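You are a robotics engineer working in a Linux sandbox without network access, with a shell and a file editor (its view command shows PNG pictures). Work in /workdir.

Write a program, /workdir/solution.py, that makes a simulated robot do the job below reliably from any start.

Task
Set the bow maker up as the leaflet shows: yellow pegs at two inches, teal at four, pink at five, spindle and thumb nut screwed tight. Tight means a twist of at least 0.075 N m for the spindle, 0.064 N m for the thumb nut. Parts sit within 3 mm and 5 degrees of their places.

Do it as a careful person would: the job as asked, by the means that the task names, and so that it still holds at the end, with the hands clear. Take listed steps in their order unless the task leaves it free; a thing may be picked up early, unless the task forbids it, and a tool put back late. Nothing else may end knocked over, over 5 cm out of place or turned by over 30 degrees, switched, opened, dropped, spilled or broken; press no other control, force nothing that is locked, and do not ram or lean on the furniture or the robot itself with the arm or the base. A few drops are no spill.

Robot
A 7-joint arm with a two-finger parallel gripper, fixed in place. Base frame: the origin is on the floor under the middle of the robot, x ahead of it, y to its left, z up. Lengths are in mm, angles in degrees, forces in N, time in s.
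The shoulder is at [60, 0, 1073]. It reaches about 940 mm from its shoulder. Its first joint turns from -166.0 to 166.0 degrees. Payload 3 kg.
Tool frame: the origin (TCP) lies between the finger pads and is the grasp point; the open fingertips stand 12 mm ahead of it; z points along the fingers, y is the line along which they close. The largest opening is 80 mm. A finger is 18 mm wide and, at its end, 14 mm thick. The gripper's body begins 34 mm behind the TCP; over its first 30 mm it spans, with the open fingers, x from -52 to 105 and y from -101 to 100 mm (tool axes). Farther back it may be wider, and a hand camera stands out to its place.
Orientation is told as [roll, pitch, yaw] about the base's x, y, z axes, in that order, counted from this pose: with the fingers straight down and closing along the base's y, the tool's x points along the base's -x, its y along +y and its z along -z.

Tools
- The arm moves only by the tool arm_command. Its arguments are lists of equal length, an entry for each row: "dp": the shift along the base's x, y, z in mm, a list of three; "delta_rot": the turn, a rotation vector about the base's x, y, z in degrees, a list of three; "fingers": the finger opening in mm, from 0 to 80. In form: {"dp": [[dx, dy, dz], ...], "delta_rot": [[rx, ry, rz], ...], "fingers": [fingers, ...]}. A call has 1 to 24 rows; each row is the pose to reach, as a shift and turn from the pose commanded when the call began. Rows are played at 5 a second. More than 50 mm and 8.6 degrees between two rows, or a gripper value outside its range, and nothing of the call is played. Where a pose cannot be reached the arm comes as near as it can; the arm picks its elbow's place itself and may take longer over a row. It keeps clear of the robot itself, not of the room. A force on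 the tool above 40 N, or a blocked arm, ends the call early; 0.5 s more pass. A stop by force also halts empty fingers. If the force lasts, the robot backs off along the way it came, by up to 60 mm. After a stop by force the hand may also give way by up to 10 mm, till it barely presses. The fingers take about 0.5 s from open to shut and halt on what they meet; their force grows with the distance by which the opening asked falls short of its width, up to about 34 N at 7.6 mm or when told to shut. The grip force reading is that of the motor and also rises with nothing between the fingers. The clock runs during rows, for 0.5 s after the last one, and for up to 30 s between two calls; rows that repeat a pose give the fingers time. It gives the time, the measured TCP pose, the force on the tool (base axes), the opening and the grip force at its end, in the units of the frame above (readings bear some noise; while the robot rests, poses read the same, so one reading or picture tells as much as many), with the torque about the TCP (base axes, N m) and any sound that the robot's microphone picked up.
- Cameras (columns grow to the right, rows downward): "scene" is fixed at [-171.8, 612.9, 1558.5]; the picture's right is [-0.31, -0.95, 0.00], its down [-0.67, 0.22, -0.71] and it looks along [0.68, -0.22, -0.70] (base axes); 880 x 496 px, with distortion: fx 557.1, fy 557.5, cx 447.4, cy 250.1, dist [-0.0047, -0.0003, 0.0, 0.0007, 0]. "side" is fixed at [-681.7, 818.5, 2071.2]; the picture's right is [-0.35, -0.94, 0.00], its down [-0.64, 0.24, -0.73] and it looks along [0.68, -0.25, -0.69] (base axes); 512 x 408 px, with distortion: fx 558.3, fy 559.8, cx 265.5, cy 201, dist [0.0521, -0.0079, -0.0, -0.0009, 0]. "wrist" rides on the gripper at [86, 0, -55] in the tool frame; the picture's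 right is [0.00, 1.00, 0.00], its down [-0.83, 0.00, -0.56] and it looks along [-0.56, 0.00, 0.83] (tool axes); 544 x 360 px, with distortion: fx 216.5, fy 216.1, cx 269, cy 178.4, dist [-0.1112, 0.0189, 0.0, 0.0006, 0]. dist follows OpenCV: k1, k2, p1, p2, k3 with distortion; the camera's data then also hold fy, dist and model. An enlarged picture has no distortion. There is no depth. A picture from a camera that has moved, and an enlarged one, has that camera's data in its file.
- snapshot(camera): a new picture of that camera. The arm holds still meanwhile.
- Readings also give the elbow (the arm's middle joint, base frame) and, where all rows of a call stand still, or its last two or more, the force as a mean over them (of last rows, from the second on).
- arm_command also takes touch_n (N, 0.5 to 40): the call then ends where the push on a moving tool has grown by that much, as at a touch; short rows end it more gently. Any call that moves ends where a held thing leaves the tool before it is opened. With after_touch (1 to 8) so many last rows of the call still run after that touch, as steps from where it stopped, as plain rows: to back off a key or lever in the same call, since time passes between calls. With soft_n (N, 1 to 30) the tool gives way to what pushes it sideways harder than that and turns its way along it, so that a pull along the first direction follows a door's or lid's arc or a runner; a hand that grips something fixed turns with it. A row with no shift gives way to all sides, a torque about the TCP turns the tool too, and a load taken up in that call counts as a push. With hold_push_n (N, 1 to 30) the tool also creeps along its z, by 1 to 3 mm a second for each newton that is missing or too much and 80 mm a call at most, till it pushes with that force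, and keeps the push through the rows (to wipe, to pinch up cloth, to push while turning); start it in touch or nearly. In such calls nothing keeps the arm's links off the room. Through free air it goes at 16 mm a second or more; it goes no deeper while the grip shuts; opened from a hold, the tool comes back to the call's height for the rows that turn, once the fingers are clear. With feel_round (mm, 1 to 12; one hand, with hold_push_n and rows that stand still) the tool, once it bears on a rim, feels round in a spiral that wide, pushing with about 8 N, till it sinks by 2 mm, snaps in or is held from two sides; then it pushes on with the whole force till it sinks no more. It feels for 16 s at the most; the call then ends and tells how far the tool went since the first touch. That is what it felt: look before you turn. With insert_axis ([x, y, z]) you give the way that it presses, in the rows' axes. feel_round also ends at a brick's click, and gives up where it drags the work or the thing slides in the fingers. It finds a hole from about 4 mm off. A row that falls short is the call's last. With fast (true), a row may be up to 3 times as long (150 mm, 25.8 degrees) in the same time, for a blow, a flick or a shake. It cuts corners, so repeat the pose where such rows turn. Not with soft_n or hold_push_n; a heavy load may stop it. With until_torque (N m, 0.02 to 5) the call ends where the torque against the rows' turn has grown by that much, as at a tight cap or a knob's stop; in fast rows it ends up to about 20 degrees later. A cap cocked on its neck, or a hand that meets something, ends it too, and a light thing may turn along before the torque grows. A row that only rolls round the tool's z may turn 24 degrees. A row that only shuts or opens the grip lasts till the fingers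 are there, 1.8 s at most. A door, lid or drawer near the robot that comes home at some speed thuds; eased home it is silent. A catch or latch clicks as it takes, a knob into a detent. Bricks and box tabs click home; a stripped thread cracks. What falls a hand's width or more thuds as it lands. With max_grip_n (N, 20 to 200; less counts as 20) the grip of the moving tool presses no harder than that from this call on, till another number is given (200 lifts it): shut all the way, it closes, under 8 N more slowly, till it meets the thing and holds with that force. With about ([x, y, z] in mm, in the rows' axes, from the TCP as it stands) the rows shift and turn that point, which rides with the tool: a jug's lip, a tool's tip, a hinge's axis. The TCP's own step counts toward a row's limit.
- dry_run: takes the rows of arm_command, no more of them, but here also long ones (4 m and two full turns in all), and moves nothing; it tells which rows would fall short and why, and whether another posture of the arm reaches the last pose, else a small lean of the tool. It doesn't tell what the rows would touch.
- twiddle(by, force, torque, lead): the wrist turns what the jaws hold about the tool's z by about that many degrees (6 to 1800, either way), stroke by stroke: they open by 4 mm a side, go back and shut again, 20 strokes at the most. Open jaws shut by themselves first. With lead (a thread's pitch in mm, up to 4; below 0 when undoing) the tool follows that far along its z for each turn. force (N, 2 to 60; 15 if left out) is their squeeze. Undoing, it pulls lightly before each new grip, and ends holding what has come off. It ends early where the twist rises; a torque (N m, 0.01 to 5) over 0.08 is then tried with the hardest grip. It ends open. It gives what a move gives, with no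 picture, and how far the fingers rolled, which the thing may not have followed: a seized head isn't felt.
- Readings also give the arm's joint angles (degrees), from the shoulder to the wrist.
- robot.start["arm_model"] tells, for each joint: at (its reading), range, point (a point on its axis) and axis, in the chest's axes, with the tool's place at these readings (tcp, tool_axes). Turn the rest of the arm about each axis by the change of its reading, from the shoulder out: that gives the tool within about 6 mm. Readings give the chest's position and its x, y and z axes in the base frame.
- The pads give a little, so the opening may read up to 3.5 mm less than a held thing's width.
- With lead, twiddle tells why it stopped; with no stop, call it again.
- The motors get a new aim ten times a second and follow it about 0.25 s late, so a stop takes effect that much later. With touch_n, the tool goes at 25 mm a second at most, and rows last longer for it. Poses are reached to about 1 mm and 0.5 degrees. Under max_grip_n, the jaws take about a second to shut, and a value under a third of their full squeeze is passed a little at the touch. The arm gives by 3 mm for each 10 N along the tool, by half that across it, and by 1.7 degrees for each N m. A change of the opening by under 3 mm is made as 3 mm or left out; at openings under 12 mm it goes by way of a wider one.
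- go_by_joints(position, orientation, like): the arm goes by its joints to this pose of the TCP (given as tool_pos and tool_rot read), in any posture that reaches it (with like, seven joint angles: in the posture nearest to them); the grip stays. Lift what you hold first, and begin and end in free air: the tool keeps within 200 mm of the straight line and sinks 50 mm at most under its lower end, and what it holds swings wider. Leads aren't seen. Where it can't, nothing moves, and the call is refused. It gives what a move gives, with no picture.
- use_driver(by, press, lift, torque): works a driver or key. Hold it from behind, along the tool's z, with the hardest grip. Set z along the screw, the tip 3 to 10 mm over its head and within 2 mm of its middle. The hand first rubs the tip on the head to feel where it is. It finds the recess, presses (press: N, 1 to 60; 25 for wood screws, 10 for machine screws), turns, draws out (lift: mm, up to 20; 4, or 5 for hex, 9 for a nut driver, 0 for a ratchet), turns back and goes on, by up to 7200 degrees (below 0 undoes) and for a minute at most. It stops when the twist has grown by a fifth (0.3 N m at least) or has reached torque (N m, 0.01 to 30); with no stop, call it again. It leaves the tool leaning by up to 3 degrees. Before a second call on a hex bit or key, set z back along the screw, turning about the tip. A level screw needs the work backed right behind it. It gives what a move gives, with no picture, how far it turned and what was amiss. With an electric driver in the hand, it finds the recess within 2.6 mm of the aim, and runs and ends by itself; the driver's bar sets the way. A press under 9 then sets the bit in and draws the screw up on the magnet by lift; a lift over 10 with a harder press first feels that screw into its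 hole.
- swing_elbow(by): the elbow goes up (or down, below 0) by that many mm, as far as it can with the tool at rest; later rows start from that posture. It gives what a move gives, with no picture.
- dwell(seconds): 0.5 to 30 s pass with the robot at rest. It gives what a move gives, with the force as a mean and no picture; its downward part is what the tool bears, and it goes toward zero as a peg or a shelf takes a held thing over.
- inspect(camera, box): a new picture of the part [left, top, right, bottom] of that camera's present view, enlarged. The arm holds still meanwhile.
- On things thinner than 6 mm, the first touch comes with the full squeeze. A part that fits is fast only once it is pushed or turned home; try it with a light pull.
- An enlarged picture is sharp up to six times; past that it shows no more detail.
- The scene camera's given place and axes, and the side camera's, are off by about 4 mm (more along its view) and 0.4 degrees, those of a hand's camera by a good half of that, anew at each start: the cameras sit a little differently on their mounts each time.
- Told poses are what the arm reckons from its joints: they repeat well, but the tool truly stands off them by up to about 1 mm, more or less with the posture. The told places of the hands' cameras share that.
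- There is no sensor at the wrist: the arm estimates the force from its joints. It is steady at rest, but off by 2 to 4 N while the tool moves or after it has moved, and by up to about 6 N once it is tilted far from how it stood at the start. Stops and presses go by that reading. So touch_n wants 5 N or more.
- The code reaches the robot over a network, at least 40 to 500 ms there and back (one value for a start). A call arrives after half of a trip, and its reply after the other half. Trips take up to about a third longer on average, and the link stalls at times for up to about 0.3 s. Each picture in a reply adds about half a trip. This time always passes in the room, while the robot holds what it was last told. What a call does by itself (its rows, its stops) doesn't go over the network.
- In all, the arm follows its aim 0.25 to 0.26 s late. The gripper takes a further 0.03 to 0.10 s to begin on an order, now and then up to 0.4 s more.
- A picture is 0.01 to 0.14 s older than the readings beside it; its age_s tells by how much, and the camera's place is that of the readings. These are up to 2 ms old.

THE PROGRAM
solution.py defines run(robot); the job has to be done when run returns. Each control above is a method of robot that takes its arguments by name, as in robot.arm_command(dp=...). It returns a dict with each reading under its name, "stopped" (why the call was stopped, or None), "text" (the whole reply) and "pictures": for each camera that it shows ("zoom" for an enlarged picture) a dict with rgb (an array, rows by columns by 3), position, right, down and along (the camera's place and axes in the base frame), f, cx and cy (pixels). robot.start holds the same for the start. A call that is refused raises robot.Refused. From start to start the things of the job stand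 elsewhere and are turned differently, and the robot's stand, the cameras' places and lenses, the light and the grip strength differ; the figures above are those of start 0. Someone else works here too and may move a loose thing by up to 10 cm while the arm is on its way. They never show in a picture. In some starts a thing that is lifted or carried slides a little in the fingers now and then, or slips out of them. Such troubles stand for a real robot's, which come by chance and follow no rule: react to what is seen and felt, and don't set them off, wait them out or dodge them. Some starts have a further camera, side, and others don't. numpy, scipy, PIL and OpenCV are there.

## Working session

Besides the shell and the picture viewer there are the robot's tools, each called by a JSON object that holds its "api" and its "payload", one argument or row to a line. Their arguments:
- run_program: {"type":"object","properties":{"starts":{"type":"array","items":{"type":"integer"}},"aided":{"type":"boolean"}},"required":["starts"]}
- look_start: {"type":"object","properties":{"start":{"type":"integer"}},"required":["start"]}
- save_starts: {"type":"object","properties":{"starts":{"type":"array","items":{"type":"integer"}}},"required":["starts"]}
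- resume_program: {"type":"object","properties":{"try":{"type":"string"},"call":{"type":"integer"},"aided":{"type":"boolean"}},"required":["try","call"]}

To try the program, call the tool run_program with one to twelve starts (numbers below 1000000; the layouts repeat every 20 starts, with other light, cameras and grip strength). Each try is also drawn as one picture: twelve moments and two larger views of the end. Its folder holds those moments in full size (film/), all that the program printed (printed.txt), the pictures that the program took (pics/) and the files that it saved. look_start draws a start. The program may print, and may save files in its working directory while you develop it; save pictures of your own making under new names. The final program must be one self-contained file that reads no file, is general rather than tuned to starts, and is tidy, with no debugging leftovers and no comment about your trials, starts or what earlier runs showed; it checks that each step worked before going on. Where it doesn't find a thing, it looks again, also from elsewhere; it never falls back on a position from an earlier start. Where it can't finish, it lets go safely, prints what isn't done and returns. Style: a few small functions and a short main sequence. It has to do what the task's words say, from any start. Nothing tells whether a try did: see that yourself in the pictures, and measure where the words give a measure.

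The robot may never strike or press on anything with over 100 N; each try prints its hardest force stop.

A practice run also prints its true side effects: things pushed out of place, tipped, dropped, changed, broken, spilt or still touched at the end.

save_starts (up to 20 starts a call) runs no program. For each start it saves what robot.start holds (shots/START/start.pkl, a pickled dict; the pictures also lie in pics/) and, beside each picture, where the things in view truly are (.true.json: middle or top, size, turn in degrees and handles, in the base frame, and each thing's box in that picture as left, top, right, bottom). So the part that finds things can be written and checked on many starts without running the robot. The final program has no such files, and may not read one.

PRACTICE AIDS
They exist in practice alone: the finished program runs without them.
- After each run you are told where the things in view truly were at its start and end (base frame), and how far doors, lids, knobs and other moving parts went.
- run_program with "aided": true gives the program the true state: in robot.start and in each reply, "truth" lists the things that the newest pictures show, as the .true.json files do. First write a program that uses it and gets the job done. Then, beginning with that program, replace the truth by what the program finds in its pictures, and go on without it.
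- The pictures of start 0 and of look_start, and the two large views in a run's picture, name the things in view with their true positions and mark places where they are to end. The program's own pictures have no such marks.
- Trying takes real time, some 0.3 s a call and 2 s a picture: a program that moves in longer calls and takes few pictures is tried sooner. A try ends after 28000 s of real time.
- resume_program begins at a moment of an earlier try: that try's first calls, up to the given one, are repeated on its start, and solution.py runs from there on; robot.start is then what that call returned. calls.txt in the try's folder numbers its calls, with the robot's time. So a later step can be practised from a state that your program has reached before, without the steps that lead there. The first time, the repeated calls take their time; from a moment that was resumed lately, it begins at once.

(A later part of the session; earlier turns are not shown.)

{"api": "run_program", "payload": {
  "starts": [12,13,14,15,17,19],
  "aided": true
}}

```text
start 12: the program ran to its end; ended at 1234 s after 822 calls; force stops 0; side effects: bm pink0 on the floor; picture: runs/022_start12/film.png
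truly, at the start (base frame, mm): tall dowel middle [831.0, 222.0, 799.0], turned -33.0 degrees; tall dowel middle [866.0, 199.0, 799.0], turned -33.0 degrees; loop peg middle [807.0, 185.0, 775.0], turned -33.0 degrees; loop peg middle [794.0, 89.0, 775.0], turned -33.0 degrees; loop peg middle [783.0, 148.0, 775.0], turned -33.0 degrees; loop peg middle [842.0, 162.0, 775.0], turned -33.0 degrees; loop peg middle [759.0, 112.0, 775.0], turned -33.0 degrees; loop peg middle [818.0, 125.0, 775.0], turned -33.0 degrees; ribbon guide middle [376.0, 589.0, 785.0], turned 56.0 degrees; cork washer middle [350.0, 551.0, 766.0], turned -34.0 degrees; dotted ribbon reel middle [416.0, 300.0, 760.0], turned -134.0 degrees; wooden disc middle [503.0, 243.0, 745.0], turned -76.0 degrees; spindle middle [520.0, 520.0, 750.0], turned -155.0 degrees; thumb nut middle [570.0, 181.0, 747.0], turned -96.0 degrees; leaflet middle [701.0, 496.0, 888.0], turned -44.0 degrees; spindle block middle [375.0, 587.0, 756.0], turned -34.0 degrees
truly, at the end (base frame, mm): tall dowel middle [629.0, 315.0, 801.0], turned -10.0 degrees; tall dowel middle [614.0, 301.0, 801.0], turned -71.0 degrees; loop peg middle [585.0, 343.0, 777.0], turned 60.0 degrees; loop peg middle [657.0, 271.0, 777.0], turned -172.0 degrees; loop peg middle [692.0, 235.0, 777.0], turned 78.0 degrees; loop peg middle [549.0, 379.0, 777.0], turned 13.0 degrees; loop peg middle [707.0, -132.0, 6.0], turned -62.0 degrees; loop peg middle [711.0, 217.0, 777.0], turned -2.0 degrees; ribbon guide middle [326.0, 474.0, 743.0], turned 57.0 degrees; cork washer middle [350.0, 551.0, 766.0], turned -34.0 degrees; dotted ribbon reel middle [416.0, 300.0, 760.0], turned -134.0 degrees; wooden disc middle [514.0, 220.0, 745.0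], turned -72.0 degrees; spindle middle [522.0, 258.0, 750.0], turned -85.0 degrees; thumb nut middle [570.0, 181.0, 747.0], turned -96.0 degrees
174 LOST spindle
280 LOST ribbon guide
821 The bow maker is set up.
821 JUDGE [302.4, 98.0] [('spindle', [53.3, -193.2, -47.3], 98), ('cork washer', [-118.7, 99.8, -9.8], 0), ('reel', [-52.7, -151.2, -37.8], 0), ('wooden disc', [45.3, -231.2, -77.8], 0), ('thumb nut', [101.3, -270.2, -90.2], 0), ('ribbon guide', [-178.0, 58.1, -43.8], 90), ('left pink peg', [179.4, -179.8, 0.2], 0)]

start 13: the program ran to its end; ended at 3450 s after 1313 calls; force stops 0; side effects: none; picture: runs/022_start13/film.png
truly, at the start (base frame, mm): tall dowel middle [739.0, 209.0, 799.0], turned -13.0 degrees; tall dowel middle [780.0, 200.0, 799.0], turned -13.0 degrees; loop peg middle [729.0, 166.0, 775.0], turned -13.0 degrees; loop peg middle [751.0, 71.0, 775.0], turned -13.0 degrees; loop peg middle [720.0, 123.0, 775.0], turned -13.0 degrees; loop peg middle [770.0, 157.0, 775.0], turned -13.0 degrees; loop peg middle [710.0, 80.0, 775.0], turned -13.0 degrees; loop peg middle [761.0, 114.0, 775.0], turned -13.0 degrees; ribbon guide middle [404.0, 649.0, 785.0], turned 56.0 degrees; cork washer middle [379.0, 611.0, 766.0], turned -34.0 degrees; dotted ribbon reel middle [412.0, 311.0, 760.0], turned -106.0 degrees; wooden disc middle [267.0, 541.0, 745.0], turned -64.0 degrees; spindle middle [510.0, 556.0, 750.0], turned -28.0 degrees; thumb nut middle [594.0, 161.0, 747.0], turned 63.0 degrees
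truly, at the end (base frame, mm): tall dowel middle [593.0, 350.0, 801.0], turned 13.0 degrees; tall dowel middle [542.0, 257.0, 757.0], turned -35.0 degrees; loop peg middle [549.0, 378.0, 777.0], turned -30.0 degrees; loop peg middle [621.0, 306.0, 777.0], turned 5.0 degrees; loop peg middle [573.0, 342.0, 768.0], turned -104.0 degrees; loop peg middle [513.0, 414.0, 777.0], turned -34.0 degrees; loop peg middle [500.0, 416.0, 768.0], turned 141.0 degrees; loop peg middle [455.0, 383.0, 761.0], turned -39.0 degrees; ribbon guide middle [468.0, 451.0, 787.0], turned 135.0 degrees; cork washer middle [433.0, 486.0, 776.0], turned -165.0 degrees; dotted ribbon reel middle [433.0, 487.0, 798.0], turned -92.0 degrees; wooden disc middle [432.0, 487.0, 823.0], turned 164.0 degrees; spindle middle [433.0, 487.0, 798.0], turned -119.0 degrees; thumb nut middle [432.0, 486.0, 837.0], turned 88.0 degrees
542 LOST thumb nut
871 LOST near dowel
1171 LOST right teal peg
1310 LOST right pink peg
1312 The bow maker is set up.
1312 JUDGE [238.8, 90.0] [('near dowel', [16.1, 14.8, 0.8], 1), ('right teal peg', [-83.1, 71.3, -8.2], 90), ('left pink peg', [5.3, -16.6, -8.2], 90), ('right pink peg', [-174.0, 163.3, -8.2], 90)]

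start 14: the program ran to its end; ended at 1157 s after 697 calls; force stops 0; side effects: bm yellow1 on the floor; picture: runs/022_start14/film.png
truly, at the start (base frame, mm): tall dowel middle [585.0, -366.0, 799.0], turned -92.0 degrees; tall dowel middle [584.0, -408.0, 799.0], turned -92.0 degrees; loop peg middle [541.0, -364.0, 775.0], turned -92.0 degrees; loop peg middle [452.0, -403.0, 775.0], turned -92.0 degrees; loop peg middle [497.0, -362.0, 775.0], turned -92.0 degrees; loop peg middle [540.0, -406.0, 775.0], turned -92.0 degrees; loop peg middle [453.0, -361.0, 775.0], turned -92.0 degrees; loop peg middle [496.0, -404.0, 775.0], turned -92.0 degrees; ribbon guide middle [567.0, 235.0, 785.0], turned -21.0 degrees; cork washer middle [524.0, 252.0, 766.0], turned -111.0 degrees; dotted ribbon reel middle [401.0, -245.0, 760.0], turned 173.0 degrees; wooden disc middle [396.0, 145.0, 745.0], turned -137.0 degrees; spindle middle [644.0, 8.0, 750.0], turned 146.0 degrees; thumb nut middle [461.0, -165.0, 747.0], turned 102.0 degrees; spindle block middle [565.0, 236.0, 756.0], turned -111.0 degrees; leaflet middle [762.0, 55.0, 888.0], turned -85.0 degrees
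truly, at the end (base frame, mm): tall dowel middle [546.0, -122.0, 801.0], turned -73.0 degrees; tall dowel middle [566.0, -122.0, 801.0], turned -60.0 degrees; loop peg middle [556.0, -72.0, 777.0], turned 15.0 degrees; loop peg middle [225.0, -571.0, 6.0], turned 67.0 degrees; loop peg middle [556.0, -224.0, 777.0], turned -34.0 degrees; loop peg middle [556.0, -21.0, 777.0], turned 74.0 degrees; loop peg middle [556.0, 4.0, 777.0], turned 14.0 degrees; loop peg middle [556.0, -249.0, 777.0], turned -120.0 degrees; ribbon guide middle [550.0, 38.0, 787.0], turned -90.0 degrees; cork washer middle [525.0, 252.0, 766.0], turned -111.0 degrees; dotted ribbon reel middle [401.0, -245.0, 760.0], turned 173.0 degrees; wooden disc middle [396.0, 145.0, 745.0], turned -137.0 degrees; spindle middle [681.0, 47.0, 750.0], turned -145.0 degrees; thumb nut middle [461.0, -165.0, 747.0], turned 102.0 degrees; leaflet middle [763.0, 55.0, 888.0], turned -85.0 degrees; peg block middle [519.0, -384.0, 748.0], turned -92.0 degrees
197 LOST spindle
443 LOST right yellow peg
696 The bow maker is set up.
696 JUDGE [366.8, 98.0] [('spindle', [131.6, -41.4, -46.7], 98), ('cork washer', [-24.4, 163.6, -9.2], 0), ('reel', [-148.4, -333.4, -37.2], 0), ('wooden disc', [-153.4, 56.6, -77.2], 0), ('thumb nut', [-88.4, -253.4, -89.6], 0), ('right yellow peg', [0.7, 100.4, 0.8], 0)]

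start 15: the program ran to its end; ended at 862 s after 601 calls; force stops 0; side effects: none; picture: runs/022_start15/film.png
truly, at the start (base frame, mm): tall dowel middle [870.0, 247.0, 799.0], turned -62.0 degrees; tall dowel middle [890.0, 211.0, 799.0], turned -62.0 degrees; loop peg middle [831.0, 227.0, 775.0], turned -62.0 degrees; loop peg middle [774.0, 148.0, 775.0], turned -62.0 degrees; loop peg middle [793.0, 206.0, 775.0], turned -62.0 degrees; loop peg middle [851.0, 190.0, 775.0], turned -62.0 degrees; loop peg middle [754.0, 185.0, 775.0], turned -62.0 degrees; loop peg middle [812.0, 169.0, 775.0], turned -62.0 degrees; ribbon guide middle [405.0, 569.0, 785.0], turned 65.0 degrees; cork washer middle [385.0, 527.0, 766.0], turned -25.0 degrees; dotted ribbon reel middle [724.0, 76.0, 760.0], turned -70.0 degrees; wooden disc middle [743.0, 393.0, 745.0], turned -39.0 degrees; spindle middle [623.0, 495.0, 750.0], turned -169.0 degrees; thumb nut middle [551.0, 260.0, 747.0], turned -6.0 degrees
truly, at the end (base frame, mm): tall dowel middle [648.0, 335.0, 801.0], turned -24.0 degrees; tall dowel middle [664.0, 350.0, 801.0], turned -26.0 degrees; loop peg middle [692.0, 306.0, 777.0], turned -78.0 degrees; loop peg middle [620.0, 378.0, 777.0], turned -30.0 degrees; loop peg middle [728.0, 270.0, 777.0], turned -45.0 degrees; loop peg middle [799.0, 253.0, 746.0], turned 144.0 degrees; loop peg middle [746.0, 253.0, 777.0], turned 60.0 degrees; loop peg middle [758.0, 203.0, 765.0], turned 70.0 degrees; ribbon guide middle [539.0, 451.0, 787.0], turned 135.0 degrees; cork washer middle [385.0, 527.0, 766.0], turned -25.0 degrees; dotted ribbon reel middle [724.0, 76.0, 760.0], turned -70.0 degrees; wooden disc middle [743.0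, 393.0, 745.0], turned -39.0 degrees; spindle middle [602.0, 468.0, 764.0], turned 53.0 degrees; thumb nut middle [551.0, 260.0, 747.0], turned -6.0 degrees
92 LOST spindle
477 LOST left teal peg
600 The bow maker is set up.
600 JUDGE [468.1, 72.0] [('spindle', [99.6, -18.7, -32.5], 72), ('cork washer', [-117.4, 40.3, -9.0], 0), ('reel', [221.6, -410.7, -37.0], 0), ('wooden disc', [240.6, -93.7, -77.0], 0), ('thumb nut', [48.6, -226.7, -89.4], 0), ('left teal peg', [144.6, -144.5, 1.0], 0), ('left pink peg', [180.5, -179.4, 1.0], 0)]

start 17: the program ran to its end; ended at 1767 s after 929 calls; force stops 0; side effects: none; picture: runs/022_start17/film.png
truly, at the start (base frame, mm): tall dowel middle [857.0, 177.0, 799.0], turned -58.0 degrees; tall dowel middle [879.0, 142.0, 799.0], turned -58.0 degrees; loop peg middle [820.0, 154.0, 775.0], turned -58.0 degrees; loop peg middle [767.0, 72.0, 775.0], turned -58.0 degrees; loop peg middle [782.0, 131.0, 775.0], turned -58.0 degrees; loop peg middle [842.0, 118.0, 775.0], turned -58.0 degrees; loop peg middle [745.0, 108.0, 775.0], turned -58.0 degrees; loop peg middle [805.0, 95.0, 775.0], turned -58.0 degrees; ribbon guide middle [274.0, 484.0, 785.0], turned 34.0 degrees; cork washer middle [235.0, 458.0, 766.0], turned -56.0 degrees; dotted ribbon reel middle [394.0, 254.0, 760.0], turned 158.0 degrees; wooden disc middle [509.0, 185.0, 745.0], turned -81.0 degrees; spindle middle [427.0, 497.0, 750.0], turned -112.0 degrees; thumb nut middle [578.0, 45.0, 747.0], turned 88.0 degrees; spindle block middle [272.0, 482.0, 756.0], turned -56.0 degrees; leaflet middle [686.0, 473.0, 888.0], turned -46.0 degrees
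truly, at the end (base frame, mm): tall dowel middle [593.0, 279.0, 801.0], turned -42.0 degrees; tall dowel middle [578.0, 264.0, 801.0], turned -34.0 degrees; loop peg middle [621.0, 236.0, 777.0], turned -120.0 degrees; loop peg middle [550.0, 308.0, 777.0], turned -30.0 degrees; loop peg middle [657.0, 199.0, 777.0], turned -34.0 degrees; loop peg middle [514.0, 343.0, 777.0], turned 0.0 degrees; loop peg middle [517.0, 311.0, 793.0], turned 57.0 degrees; loop peg middle [665.0, 404.0, 746.0], turned -135.0 degrees; ribbon guide middle [468.0, 381.0, 787.0], turned 135.0 degrees; cork washer middle [433.0, 416.0, 776.0], turned 147.0 degrees; dotted ribbon reel middle [432.0, 415.0, 798.0], turned 171.0 degrees; wooden disc middle [432.0, 416.0, 823.0], turned -62.0 degrees; spindle middle [433.0, 416.0, 798.0], turned 176.0 degrees; thumb nut middle [433.0, 416.0, 837.0], turned -26.0 degrees; leaflet middle [686.0, 473.0, 888.0], turned -46.0 degrees
926 LOST right pink peg
928 The bow maker is set up.
928 JUDGE [205.0, 0.0] [('left pink peg', [21.7, -49.9, 16.3], 0), ('right pink peg', [-158.1, 129.4, 16.3], 0)]

start 19: the program ran to its end; ended at 1788 s after 998 calls; force stops 0; side effects: none; picture: runs/022_start19/film.png
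truly, at the start (base frame, mm): tall dowel middle [720.0, 202.0, 799.0], turned -45.0 degrees; tall dowel middle [750.0, 172.0, 799.0], turned -45.0 degrees; loop peg middle [689.0, 171.0, 775.0], turned -45.0 degrees; loop peg middle [657.0, 79.0, 775.0], turned -45.0 degrees; loop peg middle [658.0, 139.0, 775.0], turned -45.0 degrees; loop peg middle [719.0, 141.0, 775.0], turned -45.0 degrees; loop peg middle [627.0, 108.0, 775.0], turned -45.0 degrees; loop peg middle [688.0, 110.0, 775.0], turned -45.0 degrees; ribbon guide middle [233.0, 564.0, 785.0], turned 19.0 degrees; cork washer middle [189.0, 549.0, 766.0], turned -71.0 degrees; dotted ribbon reel middle [364.0, 376.0, 760.0], turned -36.0 degrees; wooden disc middle [491.0, 223.0, 745.0], turned 1.0 degrees; spindle middle [436.0, 638.0, 750.0], turned 53.0 degrees; thumb nut middle [558.0, 154.0, 747.0], turned 5.0 degrees; spindle block middle [231.0, 563.0, 756.0], turned -71.0 degrees
truly, at the end (base frame, mm): tall dowel middle [557.0, 385.0, 801.0], turned -28.0 degrees; tall dowel middle [661.0, 247.0, 760.0], turned 80.0 degrees; loop peg middle [514.0, 414.0, 777.0], turned -30.0 degrees; loop peg middle [586.0, 342.0, 777.0], turned -60.0 degrees; loop peg middle [478.0, 449.0, 777.0], turned -11.0 degrees; loop peg middle [622.0, 306.0, 777.0], turned -41.0 degrees; loop peg middle [504.0, 436.0, 768.0], turned -72.0 degrees; loop peg middle [640.0, 288.0, 777.0], turned 19.0 degrees; ribbon guide middle [433.0, 487.0, 787.0], turned -45.0 degrees; cork washer middle [398.0, 522.0, 776.0], turned -64.0 degrees; dotted ribbon reel middle [397.0, 522.0, 798.0], turned -16.0 degrees; wooden disc middle [397.0, 521.0, 823.0], turned -26.0 degrees; spindle middle [397.0, 522.0, 798.0],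 turned -69.0 degrees; thumb nut middle [397.0, 522.0, 838.0], turned -27.0 degrees
676 LOST near dowel
997 The bow maker is set up.
997 JUDGE [54.6, 90.0] [('near dowel', [14.5, 14.9, 0.2], 1), ('left pink peg', [43.8, -31.5, -8.8], 90)]
```

```bash
cd /workdir && wc -l src/*.py dev/*.py && cat build.sh
```

```text
  100 src/10_geometry.py
  117 src/20_things.py
  115 src/25_kit.py
   62 src/30_view.py
  105 src/40_edges.py
  126 src/45_colour.py
  113 src/50_arm.py
   94 src/55_cell.py
  171 src/60_survey.py
  154 src/70_plan.py
  170 src/80_handle.py
  127 src/90_main.py
   46 dev/collect.py
   36 dev/drop.py
   91 dev/log.py
   11 dev/state.py
   10 dev/x1.py
 1648 total
#!/bin/bash
cd /workdir
python3 - "$@" <<'P'
import sys,glob
parts=[open(f).read().strip('\n') for f in sorted(glob.glob('src/*.py'))+sys.argv[1:]]
open('solution.py','w').write('\n\n\n'.join(parts)+'\n')
P
python3 -c "import solution"
```

```bash
cd /workdir && cat src/10_geometry.py src/20_things.py src/25_kit.py src/30_view.py
```

```text
"""Sets the bow maker up as its leaflet shows. Lengths are in mm, angles in degrees."""
import contextlib
import functools
import itertools
from dataclasses import dataclass, replace

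import cv2
import numpy as np
from scipy.ndimage import gaussian_filter1d
from scipy.spatial.transform import Rotation


class Failure(Exception):
    """A step did not work."""


# ---------------------------------------------------------------- poses (4 x 4 matrices)

X, Y, Z = np.eye(3)


def pose(place=(0, 0, 0), turn=(0, 0, 0)):
    result = np.eye(4)
    result[:3, :3] = cv2.Rodrigues(np.radians(np.asarray(turn, float)))[0]
    result[:3, 3] = place
    return result


def spin(turn):
    return pose(turn=turn)


def placed(frame, place):
    result = frame.copy()
    result[:3, 3] = place
    return result


def raised(frame, height):
    return pose(height * Z) @ frame


def inverse(frame):
    return np.linalg.inv(frame)


def apply(frame, points):
    return np.asarray(points, float) @ frame[:3, :3].T + frame[:3, 3]


def length(vectors):
    return np.linalg.norm(vectors, axis=-1)


def unit(vectors):
    return vectors / np.maximum(length(vectors), 1e-9)[..., None]


def heading(vector):
    return np.degrees(np.arctan2(vector[1], vector[0]))


def wrap(angle):
    return (angle + 180) % 360 - 180


def turn_of(frame):
    return Rotation.from_matrix(frame[:3, :3]).as_rotvec(degrees=True)


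def turn_between(start, end):
    """The least turn that takes one direction to another."""
    axis = np.cross(start, end)
    return unit(axis) * np.degrees(np.arctan2(length(axis), start @ end))


def tilt_of(frame):
    return np.degrees(np.arccos(np.clip(frame[2, 2], -1, 1)))


def gap(frame, other):
    """How unlike two poses are, with a degree counting about one and a half millimetres."""
    return np.linalg.norm((frame - other) * [60, 60, 60, 1])


def grid(xs, ys, z=0.0):
    x, y = np.meshgrid(xs, ys)
    return np.stack([x, y, np.full(x.shape, z)], axis=-1)


def circle(count):
    angles = np.arange(count) * 2 * np.pi / count
    return np.stack([np.cos(angles), np.sin(angles), 0 * angles], axis=-1)


def distinct(frames, apart):
    """These poses in their order, without those whose axes are not so far apart from an earlier one's."""
    while len(frames):
        yield frames[0]
        frames = frames[np.linalg.norm((frames - frames[0]) * [0, 0, 25, 1], axis=(1, 2)) > apart]
# ---------------------------------------------------------------- shapes

CORNERS = np.array(list(itertools.product((-1, 0, 1), repeat=3)))


@dataclass(frozen=True, eq=False)
class Solid:
    """A box, or a cylinder round z, in the axes of the thing that it belongs to."""
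    middle: np.ndarray
    half: np.ndarray
    round: bool
    colour: str

    def distance(self, points):
        """How far points lie outside it."""
        local = np.abs(points - self.middle)
        if self.round:
            gaps = [np.hypot(local[..., 0], local[..., 1]) - self.half[0], local[..., 2] - self.half[2]]
        else:
            gaps = [local[..., axis] - self.half[axis] for axis in range(3)]
        return np.sqrt(sum(np.maximum(gap, 0) ** 2 for gap in gaps)) + np.minimum(np.maximum.reduce(gaps), 0)

    def entry(self, eye, rays):
        """At which multiple of each ray from the eye it is met (infinity for a miss)."""
        start, rays = eye - self.middle, rays + 1e-9
        ends = (-self.half - start) / rays, (self.half - start) / rays
        near, far = np.minimum(*ends).max(-1), np.maximum(*ends).min(-1)
        if self.round:
            a, b = (rays[..., :2] ** 2).sum(-1), rays[..., :2] @ start[:2]
            root = np.sqrt(np.maximum(b * b - a * (start[:2] @ start[:2] - self.half[0] ** 2), 0))
            near, far = np.maximum(near, (-b - root) / a), np.minimum(far, (root - b) / a)
        return np.where((near < far) & (near > 0), near, np.inf)

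    def edges(self, step, eye=None):
        """Points on its edges and their directions; a cylinder's flanks are those seen from the eye."""
        if self.round:
            radius, rise = self.half[0], self.half[2] * Z
            rim = circle(max(12 if eye is None else 36, int(2 * np.pi * radius / step)))
            points, along = [rim * radius - rise, rim * radius + rise], [np.cross(Z, rim)] * 2
            flanks = circle(8)
            if eye is not None:
                toward = (eye - self.middle) * [1, 1, 0]
                angle = np.degrees(np.arccos(radius / max(length(toward), radius)))
                flanks = [apply(spin(side * angle * Z), unit(toward)) for side in (-1, 1)]
            lines = [(radius * flank, rise) for flank in flanks]
        else:
            points, along = [], []
            lines = [(np.roll([0, a, b], axis) * self.half, np.roll(X, axis) * self.half)
                     for axis in range(3) for a in (-1, 1) for b in (-1, 1)]
        for middle, reach in lines:
            shares = np.linspace(-1, 1, 2 * round(2 * length(reach) / step) + 1)[1::2]
            points.append(middle + shares[:, None] * reach)
            along.append(np.tile(unit(reach), (len(shares), 1)))
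        return np.vstack(points) + self.middle, np.vstack(along)

    def wire(self):
        corners = np.zeros((0, 3)) if self.round else self.middle + self.half * CORNERS
        return np.vstack([self.edges(3 + self.half.max() / 12)[0], corners])

    def filling(self, count):
        """Up to so many points, spread evenly through it."""
        shares = (np.arange(count)[:, None] * [0.81917, 0.67104, 0.5497] + 0.5) % 1
        points = self.middle + (2 * shares - 1) * self.half
        return points[self.distance(points) < 0]


def slab(xs, ys, zs, colour=""):
    return Solid(np.mean([xs, ys, zs], axis=1), np.ptp([xs, ys, zs], axis=1) / 2, False, colour)


def rod(width, zs, colour="", x=0.0, y=0.0):
    return Solid(np.array([x, y, np.mean(zs)]), np.array([width, width, np.ptp(zs)]) / 2, True, colour)


def hole(width, z, x=0.0, y=0.0):
    return rod(width, (z - 0.02, z + 0.02), "hole", x, y)


def bore(width, end):
    return hole(width, -end), hole(width, end)


@dataclass(eq=False)
class Thing:
    name: str
    solids: list
    frame: np.ndarray = None
    rests: tuple = ()       # its poses over whatever it can stand or lie on
    load: tuple = ()        # the look of what stands in it, to know it by
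    margin: float = 0.0     # room to leave round it, on top of the usual
    homes: tuple = ()       # where it may stand: the name of a block or the board, and a pose on it
    faces_robot: bool = False
    fixed: bool = False     # fitted to the board

    def at(self, frame):
        return replace(self, frame=frame)

    @property
    def place(self):
        return self.frame[:3, 3]

    @property
    def body(self):
        return [solid for solid in self.solids if solid.colour != "hole"]

    def outline(self):
        return apply(self.frame, np.vstack([solid.wire for solid in self.body]))

    def distance(self, points):
        local = apply(inverse(self.frame), points)
        return np.minimum.reduce([solid.distance(local) for solid in self.body])

    def entries(self, eye, rays):
        back = inverse(self.frame)
        eye, rays = apply(back, eye), rays @ self.frame[:3, :3]
        return np.array([solid.entry(eye, rays) for solid in self.body])
# ---------------------------------------------------------------- the kit
# The board's axes: x along it, y away from its figures, z up, from the point on its top between the dowel holes.

INCH = 25.4
BOARD_HEIGHT, HOLE_DEPTH = 22.0, 16.0
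PEG_INCHES = {"yellow": 2, "teal": 4, "pink": 5}
PEG_HOLES = [(side * inches * INCH, 0.0) for side in (-1, 1) for inches in (2, 3, 4, 5)]
DOWEL_HOLES = [(0.0, 10.5), (0.0, -10.5)]
SOCKETS = list(itertools.product((-21, 21), (-66, -22, 22, 66)))
INSERT, SLOT = (-210.0, -6.0), (-160.0, -6.0)
BOARD = [slab((-252, 148), (-51, 39), (-BOARD_HEIGHT, 0), "wood"),
         *(slab((x - 11, x + 11), (-73, 61), (-BOARD_HEIGHT, -19)) for x in (-204, 100)),
         slab((-163.6, -156.4), (-18.5, 6.5), (-0.52, -0.48), "hole"), hole(15, 0, *INSERT),
         *(hole(12.5, -0.5, *at) for at in PEG_HOLES), *(hole(10.5, -0.5, *at) for at in DOWEL_HOLES)]


@dataclass(eq=False)
class Part(Thing):
    width: float = 0.0      # between the fingers
    holds: tuple = ()       # where it is taken, along its axis
    seat: tuple = ()        # where it belongs, in the board's axes
    squeeze: float = 200.0  # the hardest grip that it bears, in newtons
    pitch: float = 0.0      # of its thread, if it has one
    release: float = 0.0    # how far above its seat the fingers let go of it
    two_ended: bool = True  # it fits either way up

    @property
    def is_ring(self):
        return any(solid.colour == "hole" and solid.round for solid in self.solids)


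def standing(height):
    return pose(height * Z)


def lying(height, tilt=90):
    return pose(height * Z, tilt * Y)


def surroundings():
    leaflet = [slab((-210, 210), (0, 3), (0, 302), "print"),
               *(slab((-210, 210), (3, 135 - 0.45 * z), (z, z + 75)) for z in (0, 75, 150, 225))]
    return [Thing("leaflet", leaflet, rests=(spin(-14 * X),), margin=6, faces_robot=True),
            Thing("peg block", [slab((-40, 40), (-88, 88), (-8, 8), "wood")], rests=(standing(8),),
                  load=[rod(12, (8, 58), "yellow teal pink dowel", *at) for at in SOCKETS]),
            Thing("spindle block", [slab((-40, 40), (-70, 70), (-8, 8), "wood"), rod(10.6, (8, 24), "wood", 0, -44),
                                    hole(9, 8, 0, 44)], rests=(standing(8),),
                  load=[rod(44, (16, 20), "cork", 0, -44), slab((-12, 12), (-1, 5), (8, 78), "white")])]


def spare_holes(height):
    return [("board", pose((*at, height))) for at in PEG_HOLES[1::2]]


def pin(name, colour, width, tall, at):
    half = tall / 2
    return Part(name, [rod(width - 0.2, (0.8 - half, half - 0.8), colour)], rests=(standing(half + 4), lying(width / 2)),
                width=width, holds=(half - 13, half - 7, half - 22), seat=(*at, half - HOLE_DEPTH),
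                homes=[*spare_holes(half - HOLE_DEPTH), *(("peg block", pose((*socket, half - 4))) for socket in SOCKETS)])


def parts_in_order():
    spindle = [rod(27.6, (-6, 6), "brass"), rod(12, (6, 61), "steel glare brown"),
               rod(7.5, (-15, -6), "steel"), rod(5.6, (61, 74), "steel")]
    reel = [rod(52, (-19, 19), "ribbon white glare"), *bore(13.2, 20),
            rod(55.2, (-20, -19), "white glare"), rod(55.2, (19, 20), "white glare")]
    guide = [slab((-3, 3), (-12, 12), (-41, 41), "white"),
             *(slab((face - 0.02, face + 0.02), (-3, 3), (-8, 33), "hole") for face in (-3, 3))]
    return [
        Part("spindle", spindle, rests=(lying(14.5, 98),), width=12, holds=(50, 38, 24, 56), seat=(*INSERT, 6),
             pitch=1.25, release=8, two_ended=False, homes=spare_holes(6)),
        Part("cork washer", [rod(43.8, (-2, 2), "cork"), *bore(14, 2)], rests=(standing(2),), squeeze=20, release=30,
             width=44, holds=(7.5, 11.4), seat=(*INSERT, 14), homes=[("spindle block", pose((0, -44, 18)))]),
        Part("reel", reel, rests=(standing(20), lying(27.5)), width=55, holds=(18, 8), seat=(*INSERT, 36),
             squeeze=20),
        Part("wooden disc", [rod(37.8, (-5, 5), "brown"), *bore(13.2, 4.5)], rests=(standing(5), lying(19)),
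             width=38, holds=(9.5, 11.5), seat=(*INSERT, 61)),
        Part("thumb nut", [rod(25.8, (-7, 7), "brass"), *bore(6.5, 6.5)], rests=(standing(7), lying(13)),
             width=26, holds=(8, 10), seat=(*INSERT, 75.4), pitch=1, release=6),
        Part("ribbon guide", guide, rests=(standing(45), lying(3)),
             width=24, holds=(28, 35, 18), seat=(*SLOT, 41 - HOLE_DEPTH), two_ended=False,
             homes=[("spindle block", pose((0, 2, 37), 90 * Z))]),
        *(pin(f"{which} dowel", "dowel", 10, 110, at) for which, at in zip(("far", "near"), DOWEL_HOLES)),
        *(pin(f"{which} {colour} peg", colour, 12, 62, (side * inches * INCH, 0))
          for colour, inches in PEG_INCHES.items() for which, side in (("left", -1), ("right", 1)))]


# ---------------------------------------------------------------- the hand, in the tool's axes

SHOULDER = np.array([60.0, 0.0, 1073.0])
DOWN = spin(180 * Y)
OPEN = 80.0
CAMERA = pose((85.6, 0, -54.7), -34.2 * Y) @ spin(90 * Z)
HAND_BODY = [slab((-24, 24), (-105, 105), (-70, -32.5)), slab((-35, 35), (-105, 105), (-108, -62)),
             slab((-56, -25), (-20, 20), (-82, -41)), slab((70, 112), (-17, 17), (-88, -44)),
             slab((28, 78), (-17, 17), (-108, -65)), rod(98, (-150, -108)), rod(150, (-290, -150))]


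@functools.cache
def hand_solids(opening):
    return HAND_BODY + [slab((-half, half), side * (opening / 2 + np.array(ys)), zs) for side in (-1, 1)
                        for half, ys, zs in ((9, (0, 14), (-7, 12)), (10, (4, 21), (-17, -7)), (11, (9, 27), (-34, -17)))]


def wrist_of(tool):
    """Where the forearm ends, in the tool's axes."""
    return 88 * unit(apply(inverse(tool), SHOULDER) * [1, 1, 0]) - 207 * Z


def hand(tool, opening):
    """The hand with the wrist, which bulges out to the left."""
    wrist = wrist_of(tool)
    joint = [rod(width, (z - half, z + half), "", x, y) for x, y, z in (wrist, wrist + 0.7 * np.cross(Z, wrist))
             for width, half in ((136, 25), (96, 50))]
    return Thing("hand", hand_solids(round(opening)) + joint, tool)
# ---------------------------------------------------------------- pictures

class View:
    """A picture with its camera's pose (axes: right, down, along)."""

    def __init__(self, picture, frame=None, hand=None):
        self.picture, self.hand = picture, hand
        self.rgb = np.asarray(picture["rgb"], np.float32)
        self.size = np.array(self.rgb.shape[1::-1])
        self.frame = self.told_frame() if frame is None else frame

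    def told_frame(self):
        axes = np.array([self.picture[name] for name in ("right", "down", "along")]).T
        return pose(self.picture["position"], turn_of(axes))

    @property
    def eye(self):
        return self.frame[:3, 3]

    def project(self, points):
        lens = self.picture
        local = (np.asarray(points, float) - self.eye) @ self.frame[:3, :3]
        flat = local[..., :2] / np.maximum(local[..., 2:], 1e-3)
        if "dist" in lens:
            k1, k2, p1, p2, k3 = lens["dist"]
            flat = np.clip(flat, -9, 9)
            r2 = np.minimum((flat ** 2).sum(-1, keepdims=True), 3.5)
            flat = (flat * (1 + r2 * (k1 + r2 * (k2 + r2 * k3)))
                    + 2 * flat.prod(-1, keepdims=True) * [p1, p2] + (r2 + 2 * flat ** 2) * [p2, p1])
        return flat * [lens["f"], lens.get("fy", lens["f"])] + [lens["cx"], lens["cy"]]

    def rays(self, pixels):
        lens = self.picture
        matrix = np.array([[lens["f"], 0, lens["cx"]], [0, lens.get("fy", lens["f"]), lens["cy"]], [0, 0, 1]], float)
        flat = cv2.undistortPoints(pixels.reshape(-1, 1, 2), matrix, np.array(lens.get("dist", [0] * 5), float))
        return unit(np.insert(flat.reshape(pixels.shape), 2, 1, axis=-1)) @ self.frame[:3, :3].T

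    def scale(self, points):
        """Pixels to the millimetre at these points."""
        return self.picture["f"] / np.maximum((points - self.eye) @ self.frame[:3, 2], 1)

    def contains(self, pixels, border=1):
        return ((pixels >= border) & (pixels <= self.size - 1 - border)).all(-1)

    def hidden(self, points, things):
        rays = points - self.eye
        first = np.min([thing.entries(self.eye, rays).min(0) for thing in things], axis=0)
        return (1 - first) * length(rays) > 1.0

    def box_round(self, points):
        """The part of the picture to enlarge so that it shows these points."""
        pixels = np.clip(self.project(points).reshape(-1, 2), 0, self.size)
        low, high = pixels.min(0), pixels.max(0)
        half = self.size / 2 * np.clip(((high - low) / self.size).max(), 1 / 6, 1)
        middle = np.clip((low + high) / 2, half, self.size - half)
        return [int(round(edge)) for edge in (*(middle - half), *(middle + half))]


def sample(image, pixels):
    """The image's values at a two-dimensional array of pixel places."""
    pixels = np.clip(pixels, -9, 9000).astype(np.float32)
    return cv2.remap(image, pixels, None, cv2.INTER_LINEAR, borderMode=cv2.BORDER_REPLICATE)
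```

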